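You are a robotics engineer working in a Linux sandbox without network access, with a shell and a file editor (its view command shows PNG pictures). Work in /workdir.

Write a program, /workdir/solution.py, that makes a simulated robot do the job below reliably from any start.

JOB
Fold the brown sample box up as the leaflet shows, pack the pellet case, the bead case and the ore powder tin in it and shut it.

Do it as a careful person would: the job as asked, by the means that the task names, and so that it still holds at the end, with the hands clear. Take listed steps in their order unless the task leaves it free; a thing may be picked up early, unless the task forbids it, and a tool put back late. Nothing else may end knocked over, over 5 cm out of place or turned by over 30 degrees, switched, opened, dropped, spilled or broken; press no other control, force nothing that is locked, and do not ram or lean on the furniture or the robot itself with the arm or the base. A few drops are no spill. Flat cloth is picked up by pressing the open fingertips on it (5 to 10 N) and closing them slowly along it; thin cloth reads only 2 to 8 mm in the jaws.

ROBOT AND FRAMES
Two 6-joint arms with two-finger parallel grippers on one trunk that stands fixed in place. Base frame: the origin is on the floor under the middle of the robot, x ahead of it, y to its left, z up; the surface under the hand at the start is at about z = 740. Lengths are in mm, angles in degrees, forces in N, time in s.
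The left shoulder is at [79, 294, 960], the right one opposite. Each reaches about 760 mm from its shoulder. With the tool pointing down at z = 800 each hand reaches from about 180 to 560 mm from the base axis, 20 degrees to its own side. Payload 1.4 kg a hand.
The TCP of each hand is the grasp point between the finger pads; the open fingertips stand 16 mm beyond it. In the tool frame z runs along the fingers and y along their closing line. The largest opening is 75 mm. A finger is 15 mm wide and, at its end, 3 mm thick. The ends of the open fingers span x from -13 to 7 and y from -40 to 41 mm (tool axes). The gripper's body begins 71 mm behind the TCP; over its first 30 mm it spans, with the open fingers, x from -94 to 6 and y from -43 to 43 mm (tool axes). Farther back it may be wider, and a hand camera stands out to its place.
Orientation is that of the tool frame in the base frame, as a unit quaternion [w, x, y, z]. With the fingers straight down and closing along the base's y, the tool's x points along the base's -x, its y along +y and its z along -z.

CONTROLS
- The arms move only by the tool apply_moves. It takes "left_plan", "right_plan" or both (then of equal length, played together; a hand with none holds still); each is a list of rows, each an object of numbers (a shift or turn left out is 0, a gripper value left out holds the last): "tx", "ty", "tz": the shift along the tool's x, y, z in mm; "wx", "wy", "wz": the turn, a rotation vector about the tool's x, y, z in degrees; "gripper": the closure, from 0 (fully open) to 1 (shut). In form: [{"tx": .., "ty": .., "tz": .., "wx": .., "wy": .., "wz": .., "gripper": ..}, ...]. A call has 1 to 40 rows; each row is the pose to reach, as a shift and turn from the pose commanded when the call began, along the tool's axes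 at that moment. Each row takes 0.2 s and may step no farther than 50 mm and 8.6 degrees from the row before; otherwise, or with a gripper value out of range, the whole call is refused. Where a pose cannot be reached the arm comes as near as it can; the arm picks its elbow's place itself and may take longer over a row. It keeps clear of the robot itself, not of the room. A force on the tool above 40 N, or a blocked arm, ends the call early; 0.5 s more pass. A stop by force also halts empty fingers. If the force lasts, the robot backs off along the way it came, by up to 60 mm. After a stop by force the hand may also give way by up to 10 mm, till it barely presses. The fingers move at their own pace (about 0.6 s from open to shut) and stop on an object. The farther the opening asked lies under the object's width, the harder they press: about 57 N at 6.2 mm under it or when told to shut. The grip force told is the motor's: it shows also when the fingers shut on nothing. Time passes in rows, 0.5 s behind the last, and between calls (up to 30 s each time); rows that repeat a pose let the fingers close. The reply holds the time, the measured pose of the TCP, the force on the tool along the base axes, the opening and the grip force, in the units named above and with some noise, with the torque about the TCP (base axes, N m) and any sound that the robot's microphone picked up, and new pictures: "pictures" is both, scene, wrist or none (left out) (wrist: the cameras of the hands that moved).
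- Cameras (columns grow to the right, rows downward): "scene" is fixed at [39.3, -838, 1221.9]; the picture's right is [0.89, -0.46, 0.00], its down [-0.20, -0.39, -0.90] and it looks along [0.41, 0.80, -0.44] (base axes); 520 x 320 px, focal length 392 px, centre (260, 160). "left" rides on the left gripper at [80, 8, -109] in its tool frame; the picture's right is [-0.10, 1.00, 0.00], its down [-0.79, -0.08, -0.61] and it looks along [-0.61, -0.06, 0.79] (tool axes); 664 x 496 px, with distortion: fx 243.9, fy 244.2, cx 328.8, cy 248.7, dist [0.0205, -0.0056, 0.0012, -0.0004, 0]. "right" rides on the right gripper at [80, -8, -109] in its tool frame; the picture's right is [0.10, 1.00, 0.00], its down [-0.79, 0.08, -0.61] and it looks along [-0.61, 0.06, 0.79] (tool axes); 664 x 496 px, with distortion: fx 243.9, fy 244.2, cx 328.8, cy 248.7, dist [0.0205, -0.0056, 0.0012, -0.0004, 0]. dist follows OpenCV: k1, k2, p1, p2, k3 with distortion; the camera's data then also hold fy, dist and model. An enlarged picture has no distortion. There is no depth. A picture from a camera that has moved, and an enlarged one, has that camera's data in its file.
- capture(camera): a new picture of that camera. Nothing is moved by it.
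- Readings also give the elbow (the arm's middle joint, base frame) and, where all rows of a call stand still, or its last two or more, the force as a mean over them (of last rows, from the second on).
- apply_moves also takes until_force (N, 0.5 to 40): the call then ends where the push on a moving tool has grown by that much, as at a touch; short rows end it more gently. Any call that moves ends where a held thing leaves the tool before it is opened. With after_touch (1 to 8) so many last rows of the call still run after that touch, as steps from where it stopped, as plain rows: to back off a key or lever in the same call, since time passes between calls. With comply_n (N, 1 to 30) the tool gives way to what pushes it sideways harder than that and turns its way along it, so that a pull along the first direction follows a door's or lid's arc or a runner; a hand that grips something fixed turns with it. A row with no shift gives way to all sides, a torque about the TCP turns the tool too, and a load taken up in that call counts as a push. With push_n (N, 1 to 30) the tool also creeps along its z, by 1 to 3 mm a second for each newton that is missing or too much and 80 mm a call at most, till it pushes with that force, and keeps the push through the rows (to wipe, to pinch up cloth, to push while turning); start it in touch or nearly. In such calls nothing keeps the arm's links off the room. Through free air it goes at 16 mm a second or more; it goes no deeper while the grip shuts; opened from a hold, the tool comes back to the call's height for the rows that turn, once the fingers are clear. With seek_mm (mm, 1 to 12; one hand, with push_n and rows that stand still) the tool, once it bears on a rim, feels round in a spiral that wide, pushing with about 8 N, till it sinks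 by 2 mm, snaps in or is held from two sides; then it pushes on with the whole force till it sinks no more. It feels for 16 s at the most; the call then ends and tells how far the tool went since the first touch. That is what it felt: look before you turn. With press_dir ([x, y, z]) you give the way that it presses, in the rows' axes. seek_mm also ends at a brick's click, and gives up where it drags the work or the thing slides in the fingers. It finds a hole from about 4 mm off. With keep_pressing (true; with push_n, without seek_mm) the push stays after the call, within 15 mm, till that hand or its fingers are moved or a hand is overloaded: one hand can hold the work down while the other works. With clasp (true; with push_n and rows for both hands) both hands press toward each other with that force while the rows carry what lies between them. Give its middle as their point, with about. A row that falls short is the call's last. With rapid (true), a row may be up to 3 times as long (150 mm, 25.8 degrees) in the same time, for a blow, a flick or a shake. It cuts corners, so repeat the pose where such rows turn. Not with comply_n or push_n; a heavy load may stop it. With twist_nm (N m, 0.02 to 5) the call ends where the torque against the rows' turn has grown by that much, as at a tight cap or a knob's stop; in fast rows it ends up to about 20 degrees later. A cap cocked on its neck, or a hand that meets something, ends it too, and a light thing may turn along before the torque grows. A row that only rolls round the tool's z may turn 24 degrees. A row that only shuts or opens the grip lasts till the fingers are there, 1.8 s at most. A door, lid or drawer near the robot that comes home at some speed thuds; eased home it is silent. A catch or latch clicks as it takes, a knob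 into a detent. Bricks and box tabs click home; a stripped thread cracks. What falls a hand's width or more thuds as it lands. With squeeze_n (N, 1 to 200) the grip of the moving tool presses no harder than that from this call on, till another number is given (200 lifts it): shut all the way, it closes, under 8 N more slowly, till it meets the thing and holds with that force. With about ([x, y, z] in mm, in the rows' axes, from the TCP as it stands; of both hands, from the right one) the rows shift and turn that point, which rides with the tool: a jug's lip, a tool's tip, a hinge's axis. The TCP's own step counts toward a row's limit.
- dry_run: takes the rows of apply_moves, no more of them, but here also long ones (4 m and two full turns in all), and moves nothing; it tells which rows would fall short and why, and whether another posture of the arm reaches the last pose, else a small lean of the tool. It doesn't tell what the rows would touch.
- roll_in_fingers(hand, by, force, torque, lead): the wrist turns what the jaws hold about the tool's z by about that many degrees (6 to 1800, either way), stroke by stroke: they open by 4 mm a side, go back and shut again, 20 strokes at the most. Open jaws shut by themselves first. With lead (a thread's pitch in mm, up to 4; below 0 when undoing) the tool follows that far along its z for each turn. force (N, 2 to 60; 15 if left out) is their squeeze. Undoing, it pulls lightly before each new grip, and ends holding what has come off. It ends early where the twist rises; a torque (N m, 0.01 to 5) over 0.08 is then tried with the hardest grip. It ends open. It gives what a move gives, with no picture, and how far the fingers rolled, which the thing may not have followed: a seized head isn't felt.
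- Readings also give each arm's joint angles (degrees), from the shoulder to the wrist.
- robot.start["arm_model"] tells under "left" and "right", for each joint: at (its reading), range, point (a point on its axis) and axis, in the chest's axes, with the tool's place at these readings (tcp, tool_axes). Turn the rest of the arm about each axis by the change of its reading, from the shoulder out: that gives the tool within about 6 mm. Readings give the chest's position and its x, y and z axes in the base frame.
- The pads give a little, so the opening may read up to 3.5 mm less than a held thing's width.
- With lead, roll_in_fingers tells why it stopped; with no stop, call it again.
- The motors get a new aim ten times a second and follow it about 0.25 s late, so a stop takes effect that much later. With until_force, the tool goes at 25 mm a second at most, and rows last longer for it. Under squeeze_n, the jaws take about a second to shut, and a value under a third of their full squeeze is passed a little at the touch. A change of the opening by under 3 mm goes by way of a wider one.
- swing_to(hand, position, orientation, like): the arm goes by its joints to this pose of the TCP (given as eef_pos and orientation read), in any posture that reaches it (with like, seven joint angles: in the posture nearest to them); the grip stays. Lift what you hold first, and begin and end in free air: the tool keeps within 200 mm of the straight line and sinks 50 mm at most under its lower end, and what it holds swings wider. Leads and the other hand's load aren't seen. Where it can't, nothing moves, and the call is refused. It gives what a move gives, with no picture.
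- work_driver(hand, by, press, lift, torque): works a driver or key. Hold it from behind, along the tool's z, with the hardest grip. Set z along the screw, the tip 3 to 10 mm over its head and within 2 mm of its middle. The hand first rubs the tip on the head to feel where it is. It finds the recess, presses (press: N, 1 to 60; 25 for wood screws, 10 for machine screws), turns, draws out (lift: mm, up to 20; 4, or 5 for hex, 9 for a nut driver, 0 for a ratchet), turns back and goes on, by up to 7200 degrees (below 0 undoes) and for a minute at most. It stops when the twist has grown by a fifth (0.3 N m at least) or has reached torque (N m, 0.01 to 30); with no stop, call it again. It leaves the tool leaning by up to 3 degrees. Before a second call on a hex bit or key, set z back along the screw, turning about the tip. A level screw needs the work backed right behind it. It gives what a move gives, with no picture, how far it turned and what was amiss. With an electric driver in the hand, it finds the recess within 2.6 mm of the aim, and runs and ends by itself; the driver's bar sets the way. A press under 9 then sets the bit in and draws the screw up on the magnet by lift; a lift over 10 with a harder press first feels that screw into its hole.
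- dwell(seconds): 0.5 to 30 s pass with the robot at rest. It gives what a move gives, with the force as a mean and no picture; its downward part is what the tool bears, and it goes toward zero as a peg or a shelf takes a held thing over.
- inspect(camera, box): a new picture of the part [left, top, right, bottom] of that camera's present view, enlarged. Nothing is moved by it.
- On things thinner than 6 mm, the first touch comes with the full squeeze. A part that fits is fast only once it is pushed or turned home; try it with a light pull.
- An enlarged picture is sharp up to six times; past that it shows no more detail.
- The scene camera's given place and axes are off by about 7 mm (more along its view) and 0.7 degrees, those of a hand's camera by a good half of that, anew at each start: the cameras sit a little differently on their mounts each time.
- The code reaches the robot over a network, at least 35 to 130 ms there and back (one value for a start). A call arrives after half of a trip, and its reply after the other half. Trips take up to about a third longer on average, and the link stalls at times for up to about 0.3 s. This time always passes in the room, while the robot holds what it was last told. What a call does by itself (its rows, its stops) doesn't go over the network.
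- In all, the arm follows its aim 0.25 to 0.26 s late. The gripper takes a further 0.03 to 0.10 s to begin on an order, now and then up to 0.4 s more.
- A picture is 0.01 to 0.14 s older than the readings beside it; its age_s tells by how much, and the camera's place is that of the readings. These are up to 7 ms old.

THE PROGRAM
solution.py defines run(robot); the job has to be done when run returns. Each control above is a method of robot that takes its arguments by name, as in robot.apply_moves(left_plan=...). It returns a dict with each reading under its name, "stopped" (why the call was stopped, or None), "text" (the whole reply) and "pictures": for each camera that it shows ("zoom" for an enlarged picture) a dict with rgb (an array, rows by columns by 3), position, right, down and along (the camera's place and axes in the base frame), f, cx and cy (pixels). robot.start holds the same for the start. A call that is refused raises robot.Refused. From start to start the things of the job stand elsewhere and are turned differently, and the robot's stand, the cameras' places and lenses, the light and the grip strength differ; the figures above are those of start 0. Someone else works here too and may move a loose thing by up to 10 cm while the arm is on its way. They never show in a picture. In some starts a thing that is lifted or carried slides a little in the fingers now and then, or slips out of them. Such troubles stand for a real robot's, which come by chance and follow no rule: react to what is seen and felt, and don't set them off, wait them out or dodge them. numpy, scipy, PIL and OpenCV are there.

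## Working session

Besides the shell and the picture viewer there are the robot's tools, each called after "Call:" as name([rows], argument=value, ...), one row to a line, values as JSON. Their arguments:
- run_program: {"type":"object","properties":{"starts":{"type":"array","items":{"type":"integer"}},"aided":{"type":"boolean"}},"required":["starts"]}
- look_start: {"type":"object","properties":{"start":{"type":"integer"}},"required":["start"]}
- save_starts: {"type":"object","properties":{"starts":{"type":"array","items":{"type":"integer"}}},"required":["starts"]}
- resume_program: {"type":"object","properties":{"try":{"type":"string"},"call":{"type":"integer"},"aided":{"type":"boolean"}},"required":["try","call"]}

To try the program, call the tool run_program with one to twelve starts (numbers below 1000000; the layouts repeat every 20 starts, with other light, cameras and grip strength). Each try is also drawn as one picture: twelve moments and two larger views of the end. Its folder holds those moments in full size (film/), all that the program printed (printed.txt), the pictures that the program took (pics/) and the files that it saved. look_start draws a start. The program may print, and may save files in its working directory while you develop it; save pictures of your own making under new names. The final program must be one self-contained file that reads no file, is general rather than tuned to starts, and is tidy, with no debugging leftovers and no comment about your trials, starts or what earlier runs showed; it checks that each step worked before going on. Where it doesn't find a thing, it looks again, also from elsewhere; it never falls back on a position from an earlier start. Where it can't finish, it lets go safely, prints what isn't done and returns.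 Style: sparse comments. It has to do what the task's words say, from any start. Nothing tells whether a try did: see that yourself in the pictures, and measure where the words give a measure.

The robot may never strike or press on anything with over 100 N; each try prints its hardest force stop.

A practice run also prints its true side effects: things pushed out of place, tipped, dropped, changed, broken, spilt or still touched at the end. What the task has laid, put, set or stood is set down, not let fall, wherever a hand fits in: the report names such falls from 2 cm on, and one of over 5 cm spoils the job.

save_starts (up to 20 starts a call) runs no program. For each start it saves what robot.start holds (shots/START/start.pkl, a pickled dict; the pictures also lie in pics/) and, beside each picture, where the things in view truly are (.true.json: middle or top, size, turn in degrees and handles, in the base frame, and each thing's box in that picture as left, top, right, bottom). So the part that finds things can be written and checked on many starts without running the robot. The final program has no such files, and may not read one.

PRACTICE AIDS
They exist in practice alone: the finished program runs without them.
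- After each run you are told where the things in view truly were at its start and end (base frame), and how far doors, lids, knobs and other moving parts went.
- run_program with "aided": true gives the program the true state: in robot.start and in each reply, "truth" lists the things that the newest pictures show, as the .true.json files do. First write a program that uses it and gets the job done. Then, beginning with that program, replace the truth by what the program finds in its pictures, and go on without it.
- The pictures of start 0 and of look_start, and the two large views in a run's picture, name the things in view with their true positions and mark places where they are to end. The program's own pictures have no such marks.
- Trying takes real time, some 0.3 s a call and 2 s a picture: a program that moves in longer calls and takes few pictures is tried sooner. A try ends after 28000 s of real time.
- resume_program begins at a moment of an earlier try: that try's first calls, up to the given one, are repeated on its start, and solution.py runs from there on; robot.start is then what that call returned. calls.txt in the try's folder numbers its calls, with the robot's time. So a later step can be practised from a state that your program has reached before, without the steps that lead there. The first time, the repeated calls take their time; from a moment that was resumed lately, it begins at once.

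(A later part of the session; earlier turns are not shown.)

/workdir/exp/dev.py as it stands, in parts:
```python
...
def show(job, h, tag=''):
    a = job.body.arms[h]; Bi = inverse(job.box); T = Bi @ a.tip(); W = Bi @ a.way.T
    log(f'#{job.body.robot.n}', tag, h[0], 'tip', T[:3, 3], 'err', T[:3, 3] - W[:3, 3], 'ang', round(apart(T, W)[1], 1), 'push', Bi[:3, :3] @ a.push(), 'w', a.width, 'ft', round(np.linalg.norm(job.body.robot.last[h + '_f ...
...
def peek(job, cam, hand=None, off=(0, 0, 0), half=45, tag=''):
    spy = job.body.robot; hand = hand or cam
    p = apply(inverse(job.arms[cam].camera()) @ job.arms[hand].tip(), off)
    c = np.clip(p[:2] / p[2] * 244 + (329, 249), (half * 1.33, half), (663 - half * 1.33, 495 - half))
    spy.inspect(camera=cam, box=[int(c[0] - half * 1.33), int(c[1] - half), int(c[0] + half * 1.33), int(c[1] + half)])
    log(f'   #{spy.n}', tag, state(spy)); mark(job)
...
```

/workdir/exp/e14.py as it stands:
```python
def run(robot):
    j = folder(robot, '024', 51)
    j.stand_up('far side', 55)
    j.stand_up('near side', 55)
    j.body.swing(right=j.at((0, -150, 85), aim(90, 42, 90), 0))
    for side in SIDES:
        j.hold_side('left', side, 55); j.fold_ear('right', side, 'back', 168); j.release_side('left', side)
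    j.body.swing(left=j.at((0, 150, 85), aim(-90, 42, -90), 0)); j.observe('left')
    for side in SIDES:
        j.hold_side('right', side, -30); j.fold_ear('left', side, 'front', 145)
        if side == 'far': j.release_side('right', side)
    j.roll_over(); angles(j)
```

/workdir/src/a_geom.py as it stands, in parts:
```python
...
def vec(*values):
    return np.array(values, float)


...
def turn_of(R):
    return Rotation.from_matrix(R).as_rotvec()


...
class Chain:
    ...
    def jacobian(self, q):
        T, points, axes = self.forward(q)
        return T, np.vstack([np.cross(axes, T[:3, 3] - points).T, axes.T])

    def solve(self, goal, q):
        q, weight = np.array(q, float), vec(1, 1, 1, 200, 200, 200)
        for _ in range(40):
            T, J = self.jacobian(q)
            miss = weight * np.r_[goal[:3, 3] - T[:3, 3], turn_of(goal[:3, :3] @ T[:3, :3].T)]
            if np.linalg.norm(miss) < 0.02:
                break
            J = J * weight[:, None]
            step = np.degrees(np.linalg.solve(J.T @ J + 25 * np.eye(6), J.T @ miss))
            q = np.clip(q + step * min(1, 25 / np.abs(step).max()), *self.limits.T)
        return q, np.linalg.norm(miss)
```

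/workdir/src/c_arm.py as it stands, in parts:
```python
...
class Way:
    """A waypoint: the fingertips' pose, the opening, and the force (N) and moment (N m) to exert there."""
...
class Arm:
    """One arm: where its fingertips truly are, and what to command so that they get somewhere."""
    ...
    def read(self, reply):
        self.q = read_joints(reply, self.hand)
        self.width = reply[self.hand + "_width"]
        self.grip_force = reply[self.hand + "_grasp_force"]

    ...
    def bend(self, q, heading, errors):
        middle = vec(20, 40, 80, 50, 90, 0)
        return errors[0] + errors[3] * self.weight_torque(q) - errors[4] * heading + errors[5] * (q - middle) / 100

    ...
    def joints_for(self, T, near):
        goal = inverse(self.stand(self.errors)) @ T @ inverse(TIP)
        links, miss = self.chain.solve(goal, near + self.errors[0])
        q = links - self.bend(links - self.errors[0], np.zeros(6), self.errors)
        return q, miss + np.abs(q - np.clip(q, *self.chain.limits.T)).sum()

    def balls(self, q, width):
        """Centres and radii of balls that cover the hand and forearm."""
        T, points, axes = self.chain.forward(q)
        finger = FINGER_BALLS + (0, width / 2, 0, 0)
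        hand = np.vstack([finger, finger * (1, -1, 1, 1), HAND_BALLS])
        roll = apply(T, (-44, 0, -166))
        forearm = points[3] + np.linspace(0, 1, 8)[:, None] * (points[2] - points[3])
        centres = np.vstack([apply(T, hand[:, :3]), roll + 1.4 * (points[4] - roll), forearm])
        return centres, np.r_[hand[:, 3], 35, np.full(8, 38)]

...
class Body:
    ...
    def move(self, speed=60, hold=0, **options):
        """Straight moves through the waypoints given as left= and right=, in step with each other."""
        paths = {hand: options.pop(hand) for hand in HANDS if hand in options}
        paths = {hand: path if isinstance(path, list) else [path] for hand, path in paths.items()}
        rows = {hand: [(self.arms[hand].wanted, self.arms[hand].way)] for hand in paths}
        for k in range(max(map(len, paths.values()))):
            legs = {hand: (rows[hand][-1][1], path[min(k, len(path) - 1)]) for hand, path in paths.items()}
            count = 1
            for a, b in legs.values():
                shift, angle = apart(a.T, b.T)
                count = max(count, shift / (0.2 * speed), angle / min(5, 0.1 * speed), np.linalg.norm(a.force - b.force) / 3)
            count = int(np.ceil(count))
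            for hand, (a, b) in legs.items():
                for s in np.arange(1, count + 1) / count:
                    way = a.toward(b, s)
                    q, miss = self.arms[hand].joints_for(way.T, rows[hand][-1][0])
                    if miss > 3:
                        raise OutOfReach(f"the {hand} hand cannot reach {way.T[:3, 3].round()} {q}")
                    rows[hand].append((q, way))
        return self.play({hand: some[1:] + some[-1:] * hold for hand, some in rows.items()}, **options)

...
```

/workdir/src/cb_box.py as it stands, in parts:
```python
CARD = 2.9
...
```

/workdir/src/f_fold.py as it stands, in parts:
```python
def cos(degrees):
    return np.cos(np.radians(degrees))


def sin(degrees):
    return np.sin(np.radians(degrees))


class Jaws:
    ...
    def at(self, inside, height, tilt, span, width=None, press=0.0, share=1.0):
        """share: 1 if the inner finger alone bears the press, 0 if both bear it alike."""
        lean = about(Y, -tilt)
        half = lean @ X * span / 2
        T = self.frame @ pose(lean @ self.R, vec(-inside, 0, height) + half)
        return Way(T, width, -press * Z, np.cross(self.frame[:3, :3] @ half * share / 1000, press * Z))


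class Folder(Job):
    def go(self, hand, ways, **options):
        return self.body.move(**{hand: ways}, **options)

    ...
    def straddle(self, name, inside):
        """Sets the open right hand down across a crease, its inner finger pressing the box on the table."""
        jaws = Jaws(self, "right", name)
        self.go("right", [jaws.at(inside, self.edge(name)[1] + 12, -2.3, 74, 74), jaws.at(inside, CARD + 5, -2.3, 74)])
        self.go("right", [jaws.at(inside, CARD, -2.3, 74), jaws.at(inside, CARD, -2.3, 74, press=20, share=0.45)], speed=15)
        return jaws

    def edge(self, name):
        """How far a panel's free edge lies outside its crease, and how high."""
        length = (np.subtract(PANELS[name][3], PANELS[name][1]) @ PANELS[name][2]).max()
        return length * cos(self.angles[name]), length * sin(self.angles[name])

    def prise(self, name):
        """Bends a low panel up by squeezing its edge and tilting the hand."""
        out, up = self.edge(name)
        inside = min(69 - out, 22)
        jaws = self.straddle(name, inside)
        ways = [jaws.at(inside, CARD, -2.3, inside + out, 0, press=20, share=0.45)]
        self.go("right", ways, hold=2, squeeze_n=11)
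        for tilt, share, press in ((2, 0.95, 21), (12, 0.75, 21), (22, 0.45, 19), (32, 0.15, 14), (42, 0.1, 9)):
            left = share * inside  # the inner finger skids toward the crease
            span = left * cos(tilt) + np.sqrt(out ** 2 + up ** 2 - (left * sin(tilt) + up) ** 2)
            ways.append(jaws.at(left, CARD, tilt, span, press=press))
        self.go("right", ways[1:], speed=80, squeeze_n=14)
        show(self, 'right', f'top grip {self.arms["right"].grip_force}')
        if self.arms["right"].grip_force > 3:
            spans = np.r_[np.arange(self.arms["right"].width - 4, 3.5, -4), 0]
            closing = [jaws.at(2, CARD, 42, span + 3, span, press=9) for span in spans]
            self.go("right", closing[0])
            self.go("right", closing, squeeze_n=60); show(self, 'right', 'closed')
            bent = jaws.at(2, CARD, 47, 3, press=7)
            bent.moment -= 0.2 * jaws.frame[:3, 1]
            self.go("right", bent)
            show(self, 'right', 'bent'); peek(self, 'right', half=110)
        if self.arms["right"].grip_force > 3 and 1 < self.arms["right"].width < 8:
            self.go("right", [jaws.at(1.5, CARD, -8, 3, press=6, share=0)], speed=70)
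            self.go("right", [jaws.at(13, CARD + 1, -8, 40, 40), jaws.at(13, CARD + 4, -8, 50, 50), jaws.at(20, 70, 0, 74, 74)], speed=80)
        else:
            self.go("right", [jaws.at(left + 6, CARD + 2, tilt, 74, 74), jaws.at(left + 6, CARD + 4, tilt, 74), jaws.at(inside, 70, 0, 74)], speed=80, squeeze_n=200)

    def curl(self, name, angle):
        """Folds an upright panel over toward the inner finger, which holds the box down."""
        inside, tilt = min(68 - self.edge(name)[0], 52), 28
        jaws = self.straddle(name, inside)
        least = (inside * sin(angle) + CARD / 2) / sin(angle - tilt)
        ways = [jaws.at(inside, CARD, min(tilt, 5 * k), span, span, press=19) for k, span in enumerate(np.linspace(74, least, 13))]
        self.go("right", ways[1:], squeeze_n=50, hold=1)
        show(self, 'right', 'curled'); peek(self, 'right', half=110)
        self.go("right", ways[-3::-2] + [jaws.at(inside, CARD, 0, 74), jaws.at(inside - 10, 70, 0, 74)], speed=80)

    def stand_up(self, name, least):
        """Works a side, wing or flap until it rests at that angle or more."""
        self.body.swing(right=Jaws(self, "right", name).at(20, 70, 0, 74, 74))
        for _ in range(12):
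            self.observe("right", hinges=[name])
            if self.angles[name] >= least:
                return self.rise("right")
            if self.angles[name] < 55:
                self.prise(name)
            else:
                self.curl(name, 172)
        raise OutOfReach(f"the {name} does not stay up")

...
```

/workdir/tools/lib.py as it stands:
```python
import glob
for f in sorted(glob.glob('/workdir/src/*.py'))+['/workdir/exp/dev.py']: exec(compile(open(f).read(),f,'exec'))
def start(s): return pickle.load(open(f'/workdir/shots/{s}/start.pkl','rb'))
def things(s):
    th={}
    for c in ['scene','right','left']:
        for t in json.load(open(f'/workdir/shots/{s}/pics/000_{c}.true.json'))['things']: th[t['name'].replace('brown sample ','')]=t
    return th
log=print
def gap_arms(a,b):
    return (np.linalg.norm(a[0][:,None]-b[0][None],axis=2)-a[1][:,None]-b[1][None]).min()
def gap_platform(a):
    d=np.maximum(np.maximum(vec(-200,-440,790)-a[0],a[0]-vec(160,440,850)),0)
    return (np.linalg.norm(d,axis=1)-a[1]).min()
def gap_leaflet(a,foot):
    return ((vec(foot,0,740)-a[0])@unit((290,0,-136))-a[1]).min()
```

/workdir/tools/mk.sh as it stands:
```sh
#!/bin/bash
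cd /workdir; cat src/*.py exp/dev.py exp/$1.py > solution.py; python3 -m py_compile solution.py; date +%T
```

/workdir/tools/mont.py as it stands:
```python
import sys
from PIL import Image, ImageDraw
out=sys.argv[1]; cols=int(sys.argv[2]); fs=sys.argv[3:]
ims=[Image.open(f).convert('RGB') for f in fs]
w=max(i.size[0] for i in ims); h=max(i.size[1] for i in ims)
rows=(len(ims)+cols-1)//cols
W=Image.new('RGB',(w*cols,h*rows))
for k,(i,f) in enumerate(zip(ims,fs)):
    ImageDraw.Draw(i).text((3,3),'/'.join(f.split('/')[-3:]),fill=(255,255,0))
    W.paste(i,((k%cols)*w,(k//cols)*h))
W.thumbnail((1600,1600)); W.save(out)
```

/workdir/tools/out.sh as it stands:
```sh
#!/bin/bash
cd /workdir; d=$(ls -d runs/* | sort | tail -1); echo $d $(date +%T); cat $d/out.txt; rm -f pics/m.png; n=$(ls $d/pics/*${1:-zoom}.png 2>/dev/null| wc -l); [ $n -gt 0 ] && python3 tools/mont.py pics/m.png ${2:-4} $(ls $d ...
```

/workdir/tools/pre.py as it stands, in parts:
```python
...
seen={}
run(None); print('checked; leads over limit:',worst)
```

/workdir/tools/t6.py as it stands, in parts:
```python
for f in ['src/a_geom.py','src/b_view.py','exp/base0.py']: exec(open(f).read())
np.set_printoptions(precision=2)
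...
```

```bash
cd /workdir && tools/out.sh zoom 4 12
```

```text
runs/027_start0 02:04:27
   #53 OBS t 123.1 box [389.0, -134.0, 742.0] -179.0 0 Rs=0.8
#57 top grip 0.0 r tip [91.1  1.  18.4] err [-11.4   1.   -2.3] ang 2.4 push [ 2.9 -0.6 -8. ] w 39.8 ft 8
   #59 OBS t 135.0 box [391.0, -134.0, 741.0] -179.0 0 Rs=0.8 Ls=10.3
#63 top grip 0.1 r tip [94.3  1.2 17.3] err [-7.8  1.2 -3.1] ang 1.6 push [ 0.3 -0.6 -6.4] w 40.1 ft 12
   #65 OBS t 146.8 box [384.0, -134.0, 741.0] -178.0 0 Rs=0.8 Ls=19.5
#69 top grip 12.3 r tip [94.2  0.1 21.1] err [-6.9  0.1  1.5] ang 1.2 push [ 2.4 -0.3 -8.6] w 48.2 ft 14
#71 closed r tip [102.6   2.1  40. ] err [19.1  2.1 36.1] ang 6.6 push [  4.2   0.6 -16.4] w 19.2 ft 24
#72 bent r tip [105.3   2.4  46.7] err [21.9  2.4 42.7] ang 8.6 push [  4.1   0.5 -15.2] w 12.0 ft 20
   #73  t 159.9 box [398.0, -129.0, 741.0] -179.0 0 Rs=0.7 Ls=84.5
   #75 OBS t 163.2 box [374.0, -131.0, 741.0] -179.0 0 Rs=0.7 Ls=31 fw=0.7 Lw=0.7
#79 top grip 2.3 r tip [88.9 -0.  11.3] err [-10.2  -0.   -6.8] ang 2.2 push [ 2.4 -0.7 -8.4] w 18.2 ft 11
   #81 OBS t 174.9 box [373.0, -131.0, 742.0] -178.0 0 Rs=0.7 Ls=53.9 Lw=0.7
#85 top grip 8.7 r tip [84.3  0.4  7.2] err [-9.1  0.4 -5.8] ang 1.7 push [  3.   -0.9 -10.3] w 2.9 ft 13
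#87 closed r tip [84.4  1.8  7.6] err [0.9 1.8 3.7] ang 0.9 push [  1.2  -0.4 -10.6] w 2.2 ft 13
#88 bent r tip [84.3  2.1  7.9] err [0.9 2.1 3.9] ang 0.7 push [ 1.5 -0.3 -7.4] w 2.2 ft 9
   #89  t 187.0 box [377.0, -133.0, 741.0] -177.0 0 Rs=0.6 Ls=137 Lfe=-1.8 Lbe=-1.8
   #92 OBS t 192.1 box [377.0, -133.0, 741.0] -177.0 0 Rs=0.6 Ls=75.1 Lfe=-1.2 Lbe=-1.2 Lw=0.7
   #95 OBS t 196.3 box [377.0, -133.0, 741.0] -177.0 0 Rs=0.6 Ls=75.1 Lfe=-1.2 Lbe=-1.2
   #98 >> stopped in row 2 (right hand): the force on the tool passed its limit at 40 N (the readings are from after the stop); the commanded pose is now the measured one ['stops so far: 1, the hardest at 40 N', 'stopped in row 2 (right hand): the force on the tool passed its limit at 40 N (the readings are from after the stop); the commanded pose is now the measured one']
```

```bash
cd /workdir && tail -5 runs/027*/calls.txt | cut -c1-400; cat runs/027*/printed.txt | head; grep -h closed runs/021*/out.txt runs/020*/out.txt | cut -c1-150; python3 tools/mont.py pics/m.png 2 $(ls runs/027*/film/* | tail -1) $(ls runs/027*/pics/*right.png | tail -1)
```

```text
94 196.3 s apply_moves
95 196.4 s capture
96 198.2 s apply_moves
97 200.6 s apply_moves
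98 201.4 s apply_moves
Traceback (most recent call last):
  File "solution.py", line 881, in run
    j.stand_up('near side', 55)
    ~~~~~~~~~~^^^^^^^^^^^^^^^^^
  File "solution.py", line 726, in stand_up
    self.prise(name)
#110 closed r tip [-102.7  -29.9    2.3] err [-2.3  0.1  0.8] ang 0.5 push [ -0.6  -1.  -23.4] w 66.0 ft 22
#120 closed r tip [-101.3  -30.3    2.6] err [-2.9 -0.3  1.1] ang 0.9 push [ -0.5  -1.1 -24.5] w 64.8 ft 22
#130 closed r tip [-98.6 -32.    2.3] err [-2.2 -2.   0.8] ang 1.3 push [ -0.7  -0.9 -24.3] w 62.4 ft 22
#140 closed r tip [-96.3 -31.    2.3] err [-1.7 -1.   0.6] ang 1.0 push [ -0.8  -1.  -23.9] w 55.4 ft 21
#45 closed r tip [101.5   1.2   1.3] err [-0.4  1.2 -0.1] ang 0.4 push [  1.    0.4 -18.9] w 71.3 ft 20
#55 closed r tip [102.8   1.9   1.2] err [ 0.9  1.9 -0.2] ang 0.6 push [  1.    0.3 -19.2] w 66.5 ft 18
#81 closed r tip [-104.4  -30.9    2.6] err [-2.5 -0.9  1.2] ang 0.6 push [ -0.6  -0.4 -24.5] w 64.3 ft 24
#91 closed r tip [-104.3  -30.7    2.7] err [-2.4 -0.7  1.2] ang 0.7 push [ -0.3  -0.7 -24.4] w 65.3 ft 21
```

View /workdir/pics/m.png

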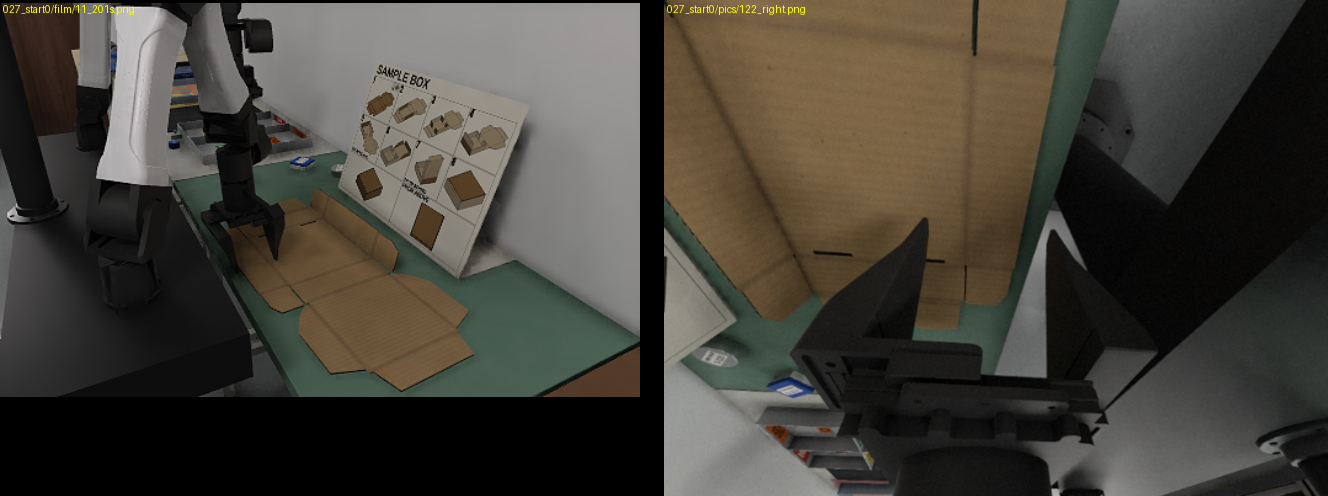

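```bash
cd /workdir && python3 - <<'E'
s=open('src/f_fold.py').read()
old=s[s.index("    def prise"):s.index("    def curl")]
new='''    def prise(self, name):
        """Bends a panel up: its edge sticks to the outer pad while the hand tilts and the inner finger skids toward it."""
        out, up = self.edge(name)
        length, bite = np.hypot(out, up), min(up + 1, 42)
        inside = min(69 - out, 20)
        jaws = self.straddle(name, inside)

        def stage(tilt, span, press):
            spot = np.linspace(-30, length - bite, 200)  # the inner fingertip's way along the card, from the crease
            before, beyond = np.maximum(-spot, 0), np.maximum(spot, 0)
            lead = np.degrees(np.arcsin(np.minimum((before * sin(tilt) + bite) / (length - beyond), 1)))
            k = np.abs(before * cos(tilt) + (length - beyond) * cos(lead) - span).argmin()
            turned = tilt + lead[k]
            return jaws.at(before[k] - beyond[k] * cos(turned), CARD + beyond[k] * sin(turned), tilt, span, span, press)
        span = inside + out - 1
        ways = [jaws.at(inside, CARD, -2.3, span, span, press=16, share=0.5)] * 2
        for tilt, press in ((3, 16), (10, 16), (18, 16), (26, 15), (34, 12), (42, 9)):
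            span -= 3.2
            ways.append(stage(tilt, span, press))
        if bite < 7:
            self.go("right", ways, speed=80, squeeze_n=200); show(self, 'right', f'top grip {self.arms["right"].grip_force}')
            return self.go("right", [jaws.at(6, CARD + 2, 42, 74, 74), jaws.at(6, CARD + 4, 42, 74), jaws.at(inside, 70, 0, 74)], speed=80)
        ways += [stage(42, span, 6) for span in np.linspace(span, 0, int(span / 4.5) + 1)[1:]]
        bent = stage(47, 0, 6)
        bent.moment -= 0.2 * jaws.frame[:3, 1]
        self.go("right", ways + [bent], speed=80, squeeze_n=200)
        show(self, 'right', f'bent grip {self.arms["right"].grip_force}'); peek(self, 'right', half=110)
        self.go("right", [stage(20, 0, 4), stage(-10, 0, 3)], speed=70)
        self.go("right", [Way(stage(-10, 0, 0).T, 40)] * 2 + [jaws.at(inside, 70, 0, 74, 74)], speed=80)

'''
s=s.replace(old,new).replace("press=20, share=0.45)], speed=15)","press=16, share=0.5)], speed=15)")
open('src/f_fold.py','w').write(s)
E
python3 tools/pre.py e14; tools/mk.sh e14
```

```text
checked; leads over limit: {}
02:05:23
```

Call:
resume_program(try="024_start0", call=51, aided=true)

```text
start 0: the program crashed; ended at 254 s after 61 calls; force stops 0; side effects: none; picture: runs/028_start0/film.png
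truly, at the start (base frame, mm): brown sample box middle [387.0, -86.0, 741.0], turned -175.0 degrees; pellet case middle [370.0, 231.0, 749.0], turned 29.0 degrees; brown sample box inside top [387.0, -88.0, 743.0], turned -175.0 degrees; bead case middle [542.0, 243.0, 749.0], turned -145.0 degrees; ore powder tin middle [607.0, 152.0, 749.0], turned -128.0 degrees; brown sample box inner wall middle [371.0, 88.0, 741.0], turned to -0.0 degrees (shut 90.0, open 0.0); brown sample box right side middle [277.0, -96.0, 741.0], turned to -0.0 degrees (shut 90.0, open 0.0); brown sample box right front ear middle [266.0, 18.0, 741.0], turned to -0.0 degrees (shut 90.0, open 0.0); brown sample box wall top middle [374.0, 59.0, 741.0], turned to -0.0 degrees (shut 90.0, open 0.0); brown sample box front wall middle [376.0, 29.0, 741.0], turned to -0.0 degrees (shut 90.0, open 0.0); brown sample box right back ear middle [288.0, -211.0, 741.0], turned to 0.0 degrees (shut 90.0, open 0.0); brown sample box left front ear middle [486.0, 39.0, 741.0], turned to -0.0 degrees (shut 90.0, open 0.0); brown sample box back wall middle [398.0, -201.0, 741.0], turned to -0.0 degrees (shut 90.0, open 0.0); brown sample box left side middle [497.0, -76.0, 741.0], turned to -0.0 degrees (shut 90.0, open 0.0); brown sample box right lid wing middle [308.0, -324.0, 741.0], turned to 0.0 degrees (shut 90.0, open 0.0); brown sample box left back ear middle [508.0, -190.0, 741.0], turned to 0.0 degrees (shut 90.0, open 0.0)
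truly, at the end (base frame, mm): brown sample box middle [395.0, -130.0, 741.0], turned -178.0 degrees; pellet case middle [370.0, 231.0, 749.0], turned 29.0 degrees; brown sample box inside top [395.0, -132.0, 743.0], turned -178.0 degrees; bead case middle [542.0, 243.0, 749.0], turned -145.0 degrees; ore powder tin middle [607.0, 152.0, 749.0], turned -128.0 degrees; brown sample box left side middle [505.0, -126.0, 742.0], turned to 0.1 degrees (shut 90.0, open 0.0); sample box leaflet middle [627.0, -130.0, 885.0], turned -90.0 degrees; brown sample box left back ear middle [509.0, -241.0, 742.0], turned to 0.5 degrees (shut 90.0, open 0.0); brown sample box left front ear middle [501.0, -11.0, 742.0], turned to 0.4 degrees (shut 90.0, open 0.0); brown sample box back wall middle [399.0, -246.0, 742.0], turned to 0.0 degrees (shut 90.0, open 0.0); brown sample box front wall middle [390.0, -14.0, 742.0], turned to 0.3 degrees (shut 90.0, open 0.0); brown sample box wall top middle [389.0, 16.0, 742.0], turned to -0.1 degrees (shut 90.0, open 0.0); brown sample box inner wall middle [388.0, 45.0, 742.0], turned to -0.1 degrees (shut 90.0, open 0.0); brown sample box right side middle [284.0, -134.0, 742.0], turned to 0.5 degrees (shut 90.0, open 0.0); brown sample box left lid wing middle [503.0, -356.0, 742.0], turned to 0.2 degrees (shut 90.0, open 0.0); brown sample box right back ear middle [288.0, -249.0, 742.0], turned to 0.4 degrees (shut 90.0, open 0.0)
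truly, parts that move: brown sample box inner wall turns from 90 (shut) to 0 (open) degrees: -0 at the start, -0.1 to -0 on the way, -0.1 at the end; brown sample box right side turns from 90 (shut) to 0 (open) degrees: -0 at the start, -0 to 0.8 on the way, 0.5 at the end; brown sample box right front ear turns from 90 (shut) to 0 (open) degrees: -0 at the start, -0 to 0.4 on the way, 0.4 at the end; brown sample box wall top turns from 90 (shut) to 0 (open) degrees: -0 at the start, -0.1 to -0 on the way, -0.1 at the end; brown sample box front wall turns from 90 (shut) to 0 (open) degrees: -0 at the start, -0 to 0.5 on the way, 0.3 at the end; brown sample box right back ear turns from 90 (shut) to 0 (open) degrees: 0 at the start, 0 to 0.5 on the way, 0.4 at the end; brown sample box left front ear turns from 90 (shut) to 0 (open) degrees: -0 at the start, -0 to 0.5 on the way, 0.4 at the end; brown sample box back wall turns from 90 (shut) to 0 (open) degrees: -0 at the start, -0 to 0.1 on the way, 0 at the end
Traceback (most recent call last):
  File "solution.py", line 882, in run
    j.stand_up('far side', 55)
    ~~~~~~~~~~^^^^^^^^^^^^^^^^
  File "solution.py", line 731, in stand_up
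    raise OutOfReach(f"the {name} does not stay up")
<run_path>.OutOfReach: the far side does not stay up
```

```bash
cd /workdir && tools/out.sh zoom 4 12
```

```text
runs/028_start0 02:08:25
   #53 OBS t 123.1 box [389.0, -134.0, 742.0] -179.0 0 Rs=0.8
#56 top grip 0.2 r tip [93.6  1.2 20.2] err [-11.3   1.2  -1.3] ang 2.1 push [ 3.8 -0.7 -9.5] w 48.0 ft 12
   #58 OBS t 133.7 box [391.0, -134.0, 741.0] -179.0 0 Rs=0.8
#61 top grip 0.0 r tip [94.3  1.4 20.7] err [-10.7   1.4  -0.8] ang 1.9 push [ 3.5 -0.7 -9.3] w 48.5 ft 11
   #63 OBS t 145.1 box [393.0, -134.0, 741.0] -179.0 0 Rs=0.8
#66 top grip 0.0 r tip [95.1  1.7 19.8] err [-9.9  1.7 -1.7] ang 2.1 push [ 3.4 -0.6 -9. ] w 48.5 ft 12
   #68 OBS t 156.3 box [393.0, -134.0, 741.0] -179.0 0 Rs=0.7 Lbe=0.5
#71 top grip 0.0 r tip [94.2  1.8 20.6] err [-10.8   1.8  -0.9] ang 2.1 push [ 3.6 -0.7 -9. ] w 48.5 ft 11
   #73 OBS t 167.4 box [394.0, -134.0, 741.0] -179.0 0 Rs=0.7 fw=0.5
#76 top grip 0.0 r tip [95.3  1.3 20.2] err [-9.7  1.3 -1.4] ang 1.9 push [ 2.9 -0.5 -8.4] w 48.0 ft 11
   #78 OBS t 178.1 box [394.0, -133.0, 741.0] -179.0 0 Rs=0.6 Lfe=0.5 Lbe=0.5
#81 top grip 0.2 r tip [95.5  1.6 20.3] err [-9.5  1.6 -1.3] ang 1.7 push [ 2.2 -0.7 -8.1] w 48.5 ft 10
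   #83 OBS t 189.3 box [393.0, -133.0, 741.0] -179.0 0 Rs=0.6
#86 top grip 0.1 r tip [93.7  0.4 20.2] err [-11.3   0.4  -1.3] ang 2.2 push [ 4.2 -0.6 -9.8] w 48.2 ft 13
   #88 OBS t 200.1 box [394.0, -132.0, 741.0] -179.0 0 Rs=0.6 Ls=1 fw=0.5
#91 top grip 0.0 r tip [96.3  1.2 20.5] err [-8.7  1.2 -1.1] ang 1.8 push [ 2.7 -0.4 -8.2] w 48.0 ft 10
   #93 OBS t 210.7 box [393.0, -132.0, 741.0] -178.0 0 Rs=0.6
#96 top grip 0.2 r tip [94.   0.4 20.4] err [-11.    0.4  -1.1] ang 1.9 push [  4.2  -0.7 -10.3] w 48.5 ft 12
   #98 OBS t 221.5 box [395.0, -132.0, 741.0] -178.0 0 Rs=0.6 Ls=1
#101 top grip 0.2 r tip [95.5  1.4 20.7] err [-9.5  1.4 -0.9] ang 2.0 push [ 2.6 -0.5 -7.9] w 48.2 ft 10
   #103 OBS t 232.7 box [394.0, -131.0, 741.0] -178.0 0 Rs=0.5
#106 top grip 0.0 r tip [94.3  1.2 20.6] err [-10.7   1.2  -0.9] ang 1.8 push [ 3.6 -0.8 -9.8] w 48.5 ft 12
   #108 OBS t 243.3 box [395.0, -130.0, 741.0] -178.0 0 Rs=0.5 Rbe=0.5 Lbe=0.5
#111 top grip 0.1 r tip [95.2  1.7 20. ] err [-9.7  1.7 -1.5] ang 1.7 push [ 3.5 -0.7 -9.4] w 48.2 ft 9
```

```bash
cd /workdir && python3 - <<'E'
s=open('src/f_fold.py').read()
old=s[s.index("        span = inside + out - 1\n"):s.index("        bent = stage(47, 0, 6)")]
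new='''        self.go("right", jaws.at(inside, CARD, -2.3, inside + out, 0, press=18, share=0.5), hold=2, squeeze_n=11)
        span = self.arms["right"].width; show(self, 'right', f'closed grip {self.arms["right"].grip_force}')
        ways = [stage(tilt, span + share * (min(out, span) - span), press)
                for tilt, share, press in ((2, 0.1, 19), (12, 0.3, 19), (22, 0.6, 18), (32, 0.9, 14), (42, 1, 9))]
        for way in ways:
            way.width = 0
        self.go("right", ways, speed=40, squeeze_n=14); show(self, 'right', f'top grip {self.arms["right"].grip_force}')
        if bite < 6:
            return self.go("right", [jaws.at(6, CARD + 2, 42, 74, 74), jaws.at(6, CARD + 4, 42, 74), jaws.at(inside, 70, 0, 74)], speed=80)
        span = self.arms["right"].width
        bite = max(bite, min(np.sqrt(max(0, length ** 2 - (span + 4) ** 2)), 42)) if up > 20 else bite
        ways = [stage(42, span, 6) for span in np.linspace(span, 0, max(2, int(span / 4.5) + 1))[1:]]
        self.go("right", ways[0])
'''
s=s.replace(old,new).replace("press=16, share=0.5)], speed=15)","press=18, share=0.5)], speed=15)").replace("for _ in range(12):","for _ in range(7):")
open('src/f_fold.py','w').write(s)
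E
python3 tools/pre.py e14; tools/mk.sh e14
```

```text
checked; leads over limit: {}
02:08:39
```

Call:
resume_program(try="024_start0", call=51, aided=true)

```text
start 0: the program crashed; ended at 197 s after 42 calls; force stops 0; side effects: sample box is still touched; sample box right side is still touched; picture: runs/029_start0/film.png
truly, at the start (base frame, mm): brown sample box middle [387.0, -86.0, 741.0], turned -175.0 degrees; pellet case middle [370.0, 231.0, 749.0], turned 29.0 degrees; brown sample box inside top [387.0, -88.0, 743.0], turned -175.0 degrees; bead case middle [542.0, 243.0, 749.0], turned -145.0 degrees; ore powder tin middle [607.0, 152.0, 749.0], turned -128.0 degrees; brown sample box inner wall middle [371.0, 88.0, 741.0], turned to -0.0 degrees (shut 90.0, open 0.0); brown sample box right side middle [277.0, -96.0, 741.0], turned to -0.0 degrees (shut 90.0, open 0.0); brown sample box right front ear middle [266.0, 18.0, 741.0], turned to -0.0 degrees (shut 90.0, open 0.0); brown sample box wall top middle [374.0, 59.0, 741.0], turned to -0.0 degrees (shut 90.0, open 0.0); brown sample box front wall middle [376.0, 29.0, 741.0], turned to -0.0 degrees (shut 90.0, open 0.0); brown sample box right back ear middle [288.0, -211.0, 741.0], turned to 0.0 degrees (shut 90.0, open 0.0); brown sample box left front ear middle [486.0, 39.0, 741.0], turned to -0.0 degrees (shut 90.0, open 0.0); brown sample box back wall middle [398.0, -201.0, 741.0], turned to -0.0 degrees (shut 90.0, open 0.0); brown sample box left side middle [497.0, -76.0, 741.0], turned to -0.0 degrees (shut 90.0, open 0.0); brown sample box right lid wing middle [308.0, -324.0, 741.0], turned to 0.0 degrees (shut 90.0, open 0.0); brown sample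 box left back ear middle [508.0, -190.0, 741.0], turned to 0.0 degrees (shut 90.0, open 0.0)
truly, at the end (base frame, mm): brown sample box middle [391.0, -135.0, 741.0], turned -178.0 degrees; pellet case middle [370.0, 231.0, 749.0], turned 29.0 degrees; brown sample box inside top [391.0, -137.0, 743.0], turned -178.0 degrees; bead case middle [542.0, 243.0, 749.0], turned -145.0 degrees; ore powder tin middle [607.0, 152.0, 749.0], turned -128.0 degrees; brown sample box right side middle [281.0, -138.0, 750.0], turned to 19.7 degrees (shut 90.0, open 0.0); brown sample box right back ear middle [285.0, -253.0, 750.0], turned to 0.2 degrees (shut 90.0, open 0.0); brown sample box right front ear middle [278.0, -23.0, 751.0], turned to 0.3 degrees (shut 90.0, open 0.0); brown sample box back wall middle [394.0, -251.0, 741.0], turned to 0.0 degrees (shut 90.0, open 0.0); brown sample box front wall middle [387.0, -19.0, 742.0], turned to 0.3 degrees (shut 90.0, open 0.0); brown sample box wall top middle [387.0, 11.0, 742.0], turned to -0.1 degrees (shut 90.0, open 0.0); brown sample box left side middle [484.0, -132.0, 766.0], turned to 69.8 degrees (shut 90.0, open 0.0); brown sample box inner wall middle [386.0, 40.0, 742.0], turned to -0.1 degrees (shut 90.0, open 0.0); brown sample box left back ear middle [487.0, -247.0, 766.0], turned to -1.3 degrees (shut 90.0, open 0.0); brown sample box left front ear middle [481.0, -17.0, 766.0], turned to -1.2 degrees (shut 90.0, open 0.0); brown sample box right lid wing middle [297.0, -367.0, 742.0], turned to 0.3 degrees (shut 90.0, open 0.0)
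truly, parts that move: brown sample box inner wall turns from 90 (shut) to 0 (open) degrees: -0 at the start, -0.1 to -0 on the way, -0.1 at the end; brown sample box right side turns from 90 (shut) to 0 (open) degrees: -0 at the start, -0 to 47.9 on the way, 19.7 at the end; brown sample box right front ear turns from 90 (shut) to 0 (open) degrees: -0 at the start, -0 to 0.3 on the way, 0.3 at the end; brown sample box wall top turns from 90 (shut) to 0 (open) degrees: -0 at the start, -0.1 to -0 on the way, -0.1 at the end; brown sample box front wall turns from 90 (shut) to 0 (open) degrees: -0 at the start, -0 to 0.3 on the way, 0.3 at the end; brown sample box right back ear turns from 90 (shut) to 0 (open) degrees: 0 at the start, 0 to 0.3 on the way, 0.2 at the end; brown sample box left front ear turns from 90 (shut) to 0 (open) degrees: -0 at the start, -1.4 to -0 on the way, -1.2 at the end; brown sample box back wall turns from 90 (shut) to 0 (open) degrees: -0 at the start, -0 to 0.1 on the way, 0 at the end
Traceback (most recent call last):
  File "solution.py", line 887, in run
    j.stand_up('near side', 55)
    ~~~~~~~~~~^^^^^^^^^^^^^^^^^
  File "solution.py", line 732, in stand_up
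    self.prise(name)
    ~~~~~~~~~~^^^^^^
  File "solution.py", line 709, in prise
    self.go("right", ways + [bent], speed=80, squeeze_n=200)
    ~~~~~~~^^^^^^^^^^^^^^^^^^^^^^^^^^^^^^^^^^^^^^^^^^^^^^^^^
  File "solution.py", line 646, in go
    return self.body.move(**{hand: ways}, **options)
           ~~~~~~~~~~~~~~^^^^^^^^^^^^^^^^^^^^^^^^^^^
  File "solution.py", line 343, in move
    raise OutOfReach(f"the {hand} hand cannot reach {way.T[:3, 3].round()} {q}")
<run_path>.OutOfReach: the right hand cannot reach [ 317. -141.  783.] [ 29.7  61.2  68.4  89.6  73.4 -69.5]
```

```bash
cd /workdir && tools/out.sh zoom 4 12
```

```text
runs/029_start0 02:11:15
   #53 OBS t 123.1 box [389.0, -134.0, 742.0] -179.0 0 Rs=0.8
#56 closed grip 14.8 r tip [101.5   1.6   0.9] err [-0.5  1.6 -0.6] ang 0.7 push [  1.1   0.2 -16.8] w 69.1 ft 17
#57 top grip 0.0 r tip [89.7  0.9 16.1] err [-14.1   0.9  -4.3] ang 2.8 push [ 3.8 -0.9 -9.1] w 33.8 ft 11
   #59 OBS t 135.2 box [398.0, -134.0, 741.0] -179.0 0 Rs=0.8 Ls=7.4
#62 closed grip 14.7 r tip [101.6   1.    1. ] err [ 0.   1.  -0.5] ang 0.6 push [  1.    0.3 -16.8] w 69.1 ft 19
#63 top grip 0.1 r tip [95.3  1.5 18. ] err [-8.2  1.5 -2.2] ang 1.6 push [ 1.6 -0.6 -7.8] w 41.3 ft 10
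#65 bent grip 43.7 r tip [29.8 -8.8  6.8] err [-22.2  -8.8 -26.4] ang 6.7 push [-0.9  0.3  2.1] w 0.0 ft 3
   #66  t 148.2 box [392.0, -136.0, 741.0] -178.0 0 Rs=0.8 Ls=16.8
   #69 OBS t 152.7 box [392.0, -136.0, 741.0] -178.0 0 Rs=0.8 Ls=16.8
#72 closed grip 7.2 r tip [100.3   0.6   1.3] err [ 0.6  0.6 -0.2] ang 0.4 push [  1.    0.5 -17.1] w 67.9 ft 15
#73 top grip 9.8 r tip [97.7  2.  20.6] err [-4.8  2.   1. ] ang 1.1 push [ 1.8 -0.4 -8. ] w 46.8 ft 11
#75 bent grip 15.1 r tip [58.1 -0.4 25.8] err [ 0.1 -0.4 -1.7] ang 0.4 push [-1.4  0.2 -3.1] w 2.6 ft 7
   #76  t 165.7 box [389.0, -138.0, 741.0] -179.0 0 Rs=0.7 Ls=136.2 Lfe=-1.4 Lbe=-1.4
   #79 OBS t 170.3 box [390.0, -137.0, 741.0] -178.0 0 Rs=0.7 Ls=70.4 Lfe=-1.3 Lbe=-1.3
   #82 OBS t 174.8 box [390.0, -137.0, 741.0] -178.0 0 Rs=0.7 Ls=70.4 Lfe=-1.3 Lbe=-1.3
#85 closed grip 15.1 r tip [-104.6   -1.5    2.5] err [-2.7 -1.5  0.9] ang 0.9 push [ -0.6  -0.9 -22.2] w 65.5 ft 22
#86 top grip 0.0 r tip [-92.8   0.5  14.5] err [10.9  0.5 -5.8] ang 3.0 push [-2.2  0.5 -8.3] w 29.3 ft 7
   #88 OBS t 187.1 box [387.0, -136.0, 741.0] -178.0 0 Rs=10.4 Ls=70.2 Lfe=-1.2 Lbe=-1.3
#91 closed grip 12.3 r tip [-103.7   -0.5    2.6] err [-2.5 -0.5  1.1] ang 0.6 push [ -0.6  -1.1 -22.2] w 64.3 ft 20
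#92 top grip 12.9 r tip [-99.6  -0.5  20.7] err [ 3.4 -0.5  0.6] ang 1.1 push [-1.4  0.5 -9. ] w 48.0 ft 11
```

```bash
cd /workdir && python3 - <<'E'
s=open('src/a_geom.py').read()
old=s[s.index("    def solve(self, goal, q):"):]
new='''    def solve(self, goal, q, offset=0.0):
        """Joint angles for the goal, and the miss; at a joint's limit, the position counts more than the posture."""
        low, high = self.limits.T + offset + [[1.5], [-1.5]]
        q, weight = np.clip(q, low, high), vec(1, 1, 1, 60, 60, 60)
        for _ in range(40):
            T, J = self.jacobian(q)
            miss = weight * np.r_[goal[:3, 3] - T[:3, 3], turn_of(goal[:3, :3] @ T[:3, :3].T)]
            J = J * weight[:, None]
            for _ in range(2):
                step = np.degrees(np.linalg.solve(J.T @ J + 25 * np.eye(6), J.T @ miss))
                J[:, ((q <= low) & (step < 0)) | ((q >= high) & (step > 0))] = 0
            if np.abs(step).max() < 0.003:
                break
            q = np.clip(q + step * min(1, 25 / np.abs(step).max()), low, high)
        return q, np.linalg.norm(miss)
'''
s=s.replace(old,new); open('src/a_geom.py','w').write(s)
s=open('src/c_arm.py').read()
old=s[s.index("        links, miss = self.chain.solve"):s.index("    def balls")]
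new='''        bend = self.bend(near, np.zeros(6), self.errors)
        links, miss = self.chain.solve(goal, near + bend, bend)
        return links - self.bend(links - bend, np.zeros(6), self.errors), miss

'''
s=s.replace(old,new).replace("if miss > 3:","if miss > 9:"); open('src/c_arm.py','w').write(s)
s=open('tools/pre.py').read()
s=s.replace("run(None)","""_jf=Arm.joints_for
def jf(a,T,near):
    q,m=_jf(a,T,near); st=traceback.extract_stack()
    ln=tuple(f.lineno for f in st if f.filename==sys.argv[1] or 'f_fold' in f.filename)
    if st[-2].name=='move' and m>max(1,worst.get(ln,0)): worst[ln]=round(float(m),1)
    return q,m
Arm.joints_for=jf
run(None)""")
open('tools/pre.py','w').write(s)
s=open('exp/e14.py').read().replace("'024', 51","'029', 88").replace("    j.stand_up('far side', 55)\n",""); open('exp/e14.py','w').write(s)
E
python3 tools/pre.py e14; tools/mk.sh e14
```

```text
checked; leads over limit: {}
02:11:31
```

```bash
cd /workdir && sed -i "s/    j = folder(robot, '029', 88)/    j = folder(robot, '024', 51); j.stand_up('far side', 55)/" exp/e14.py && python3 tools/pre.py e14; tools/mk.sh e14
```

```text
checked; leads over limit: {}
02:11:42
```

Call:
resume_program(try="024_start0", call=51, aided=true)

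```text
start 0: the program crashed; ended at 209 s after 50 calls; force stops 1, the hardest at 40 N; side effects: none; picture: runs/030_start0/film.png
truly, at the start (base frame, mm): brown sample box middle [387.0, -86.0, 741.0], turned -175.0 degrees; pellet case middle [370.0, 231.0, 749.0], turned 29.0 degrees; brown sample box inside top [387.0, -88.0, 743.0], turned -175.0 degrees; bead case middle [542.0, 243.0, 749.0], turned -145.0 degrees; ore powder tin middle [607.0, 152.0, 749.0], turned -128.0 degrees; brown sample box inner wall middle [371.0, 88.0, 741.0], turned to -0.0 degrees (shut 90.0, open 0.0); brown sample box right side middle [277.0, -96.0, 741.0], turned to -0.0 degrees (shut 90.0, open 0.0); brown sample box right front ear middle [266.0, 18.0, 741.0], turned to -0.0 degrees (shut 90.0, open 0.0); brown sample box wall top middle [374.0, 59.0, 741.0], turned to -0.0 degrees (shut 90.0, open 0.0); brown sample box front wall middle [376.0, 29.0, 741.0], turned to -0.0 degrees (shut 90.0, open 0.0); brown sample box right back ear middle [288.0, -211.0, 741.0], turned to 0.0 degrees (shut 90.0, open 0.0); brown sample box left front ear middle [486.0, 39.0, 741.0], turned to -0.0 degrees (shut 90.0, open 0.0); brown sample box back wall middle [398.0, -201.0, 741.0], turned to -0.0 degrees (shut 90.0, open 0.0); brown sample box left side middle [497.0, -76.0, 741.0], turned to -0.0 degrees (shut 90.0, open 0.0); brown sample box right lid wing middle [308.0, -324.0, 741.0], turned to 0.0 degrees (shut 90.0, open 0.0); brown sample box left back ear middle [508.0, -190.0, 741.0], turned to 0.0 degrees (shut 90.0, open 0.0)
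truly, at the end (base frame, mm): brown sample box middle [363.0, -133.0, 741.0], turned -177.0 degrees; pellet case middle [370.0, 231.0, 749.0], turned 29.0 degrees; brown sample box inside top [363.0, -135.0, 743.0], turned -177.0 degrees; bead case middle [542.0, 243.0, 749.0], turned -145.0 degrees; ore powder tin middle [607.0, 152.0, 749.0], turned -128.0 degrees; brown sample box right side middle [252.0, -139.0, 746.0], turned to 10.0 degrees (shut 90.0, open 0.0); brown sample box right back ear middle [259.0, -254.0, 746.0], turned to 0.6 degrees (shut 90.0, open 0.0); brown sample box right front ear middle [246.0, -24.0, 746.0], turned to 0.4 degrees (shut 90.0, open 0.0); brown sample box back wall middle [369.0, -248.0, 742.0], turned to 0.0 degrees (shut 90.0, open 0.0); brown sample box front wall middle [356.0, -17.0, 742.0], turned to 0.1 degrees (shut 90.0, open 0.0); brown sample box wall top middle [354.0, 13.0, 742.0], turned to -0.0 degrees (shut 90.0, open 0.0); brown sample box left side middle [456.0, -127.0, 766.0], turned to 68.5 degrees (shut 90.0, open 0.0); brown sample box inner wall middle [352.0, 42.0, 742.0], turned to -0.0 degrees (shut 90.0, open 0.0); brown sample box right lid wing middle [276.0, -368.0, 742.0], turned to 0.3 degrees (shut 90.0, open 0.0); brown sample box left back ear middle [463.0, -242.0, 766.0], turned to -0.7 degrees (shut 90.0, open 0.0); brown sample box left front ear middle [450.0, -13.0, 766.0], turned to -0.7 degrees (shut 90.0, open 0.0)
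truly, parts that move: brown sample box inner wall turns from 90 (shut) to 0 (open) degrees: -0 at the start, -0 to -0 on the way, -0 at the end; brown sample box right side turns from 90 (shut) to 0 (open) degrees: -0 at the start, -0 to 10 on the way, 10 at the end; brown sample box right front ear turns from 90 (shut) to 0 (open) degrees: -0 at the start, -0 to 0.4 on the way, 0.4 at the end; brown sample box wall top turns from 90 (shut) to 0 (open) degrees: -0 at the start, -0 to -0 on the way, -0 at the end; brown sample box front wall turns from 90 (shut) to 0 (open) degrees: -0 at the start, -0 to 0.3 on the way, 0.1 at the end; brown sample box right back ear turns from 90 (shut) to 0 (open) degrees: 0 at the start, 0 to 0.6 on the way, 0.6 at the end; brown sample box left front ear turns from 90 (shut) to 0 (open) degrees: -0 at the start, -0.7 to -0 on the way, -0.7 at the end; brown sample box back wall turns from 90 (shut) to 0 (open) degrees: -0 at the start, -0 to 0.6 on the way, 0 at the end
Traceback (most recent call last):
  File "solution.py", line 890, in run
    j.stand_up('near side', 55)
    ~~~~~~~~~~^^^^^^^^^^^^^^^^^
  File "solution.py", line 736, in stand_up
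    self.prise(name)
    ~~~~~~~~~~^^^^^^
  File "solution.py", line 698, in prise
    self.go("right", jaws.at(inside, CARD, -2.3, inside + out, 0, press=18, share=0.5), hold=2, squeeze_n=11)
    ~~~~~~~^^^^^^^^^^^^^^^^^^^^^^^^^^^^^^^^^^^^^^^^^^^^^^^^^^^^^^^^^^^^^^^^^^^^^^^^^^^^^^^^^^^^^^^^^^^^^^^^^^
  File "solution.py", line 650, in go
    return self.body.move(**{hand: ways}, **options)
           ~~~~~~~~~~~~~~^^^^^^^^^^^^^^^^^^^^^^^^^^^
  File "solution.py", line 349, in move
    return self.play({hand: some[1:] + some[-1:] * hold for hand, some in rows.items()}, **options)
           ~~~~~~~~~^^^^^^^^^^^^^^^^^^^^^^^^^^^^^^^^^^^^^^^^^^^^^^^^^^^^^^^^^^^^^^^^^^^^^^^^^^^^^^^
  File "solution.py", line 324, in play
    raise OutOfReach("an arm was held up")
<run_path>.OutOfReach: an arm was held up
```

```bash
cd /workdir && tools/out.sh zoom 4 12 | grep -v closed | cut -c1-170
```

```text
runs/030_start0 02:14:20
   #53 OBS t 123.1 box [389.0, -134.0, 742.0] -179.0 0 Rs=0.8
#57 top grip 0.0 r tip [91.1  1.6 14.4] err [-12.7   1.6  -5.9] ang 2.6 push [ 2.6 -0.9 -8.1] w 30.0 ft 8
   #59 OBS t 136.0 box [391.0, -134.0, 741.0] -179.0 0 Rs=0.8 Ls=9.2
#63 top grip 0.0 r tip [95.9  2.5 16.4] err [-7.2  2.5 -3.7] ang 1.7 push [ 0.5 -0.7 -6.8] w 35.8 ft 7
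#65 bent grip 43.2 r tip [31.3 -6.4  6.1] err [-21.8  -6.4 -26. ] ang 6.2 push [ 1.3 -0.2 -0.5] w 0.0 ft 2
   #66  t 149.0 box [385.0, -136.0, 741.0] -178.0 0 Rs=0.8 Ls=14.9
   #69 OBS t 153.5 box [385.0, -136.0, 741.0] -178.0 0 Rs=0.8 Ls=14.9
#73 top grip 13.1 r tip [98.5  1.  21.7] err [-4.2  1.   1.9] ang 1.1 push [ 1.2 -0.3 -7.4] w 48.0 ft 14
#75 bent grip 44.1 r tip [36.9 -7.6  5.9] err [-19.9  -7.6 -22.7] ang 5.8 push [-0.7  0.2  1.1] w 0.0 ft 3
   #76  t 165.8 box [367.0, -137.0, 741.0] -177.0 0 Rs=0.6 Ls=26.8
   #79 OBS t 170.5 box [367.0, -136.0, 741.0] -177.0 0 Rs=0.6 Ls=26.8
#83 top grip 13.0 r tip [95.5  1.8 19.5] err [-4.8  1.8  1. ] ang 0.8 push [ 2.4 -0.7 -9.3] w 42.2 ft 16
#85 bent grip 57.0 r tip [59.4 -3.6 15.4] err [-4.8 -3.6 -6.3] ang 1.7 push [-1.2  0.5 -1.9] w 2.2 ft 7
   #86  t 183.3 box [354.0, -142.0, 741.0] -177.0 0 Rs=0.6 Ls=135
   #89 OBS t 187.9 box [367.0, -133.0, 742.0] -177.0 0 Rs=0.6 Ls=68.7 Lfe=-0.7 Rbe=0.6 Lbe=-0.7
   #92 OBS t 192.2 box [367.0, -133.0, 742.0] -177.0 0 Rs=0.6 Ls=68.7 Lfe=-0.7 Rbe=0.6 Lbe=-0.7
#96 top grip 0.1 r tip [-92.7   0.4  16.6] err [11.   0.4 -3.8] ang 3.1 push [-2.2  0.7 -8.4] w 36.5 ft 7
   #98 OBS t 204.2 box [363.0, -133.0, 741.0] -177.0 0 Rs=10 Ls=68.5 Lfe=-0.7 Rbe=0.6 Lbe=-0.7
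   #101 >> stopped in row 2 (right hand): the force on the tool passed its limit at 40 N (the readings are from after the stop); the commanded pose is now the measured on
```

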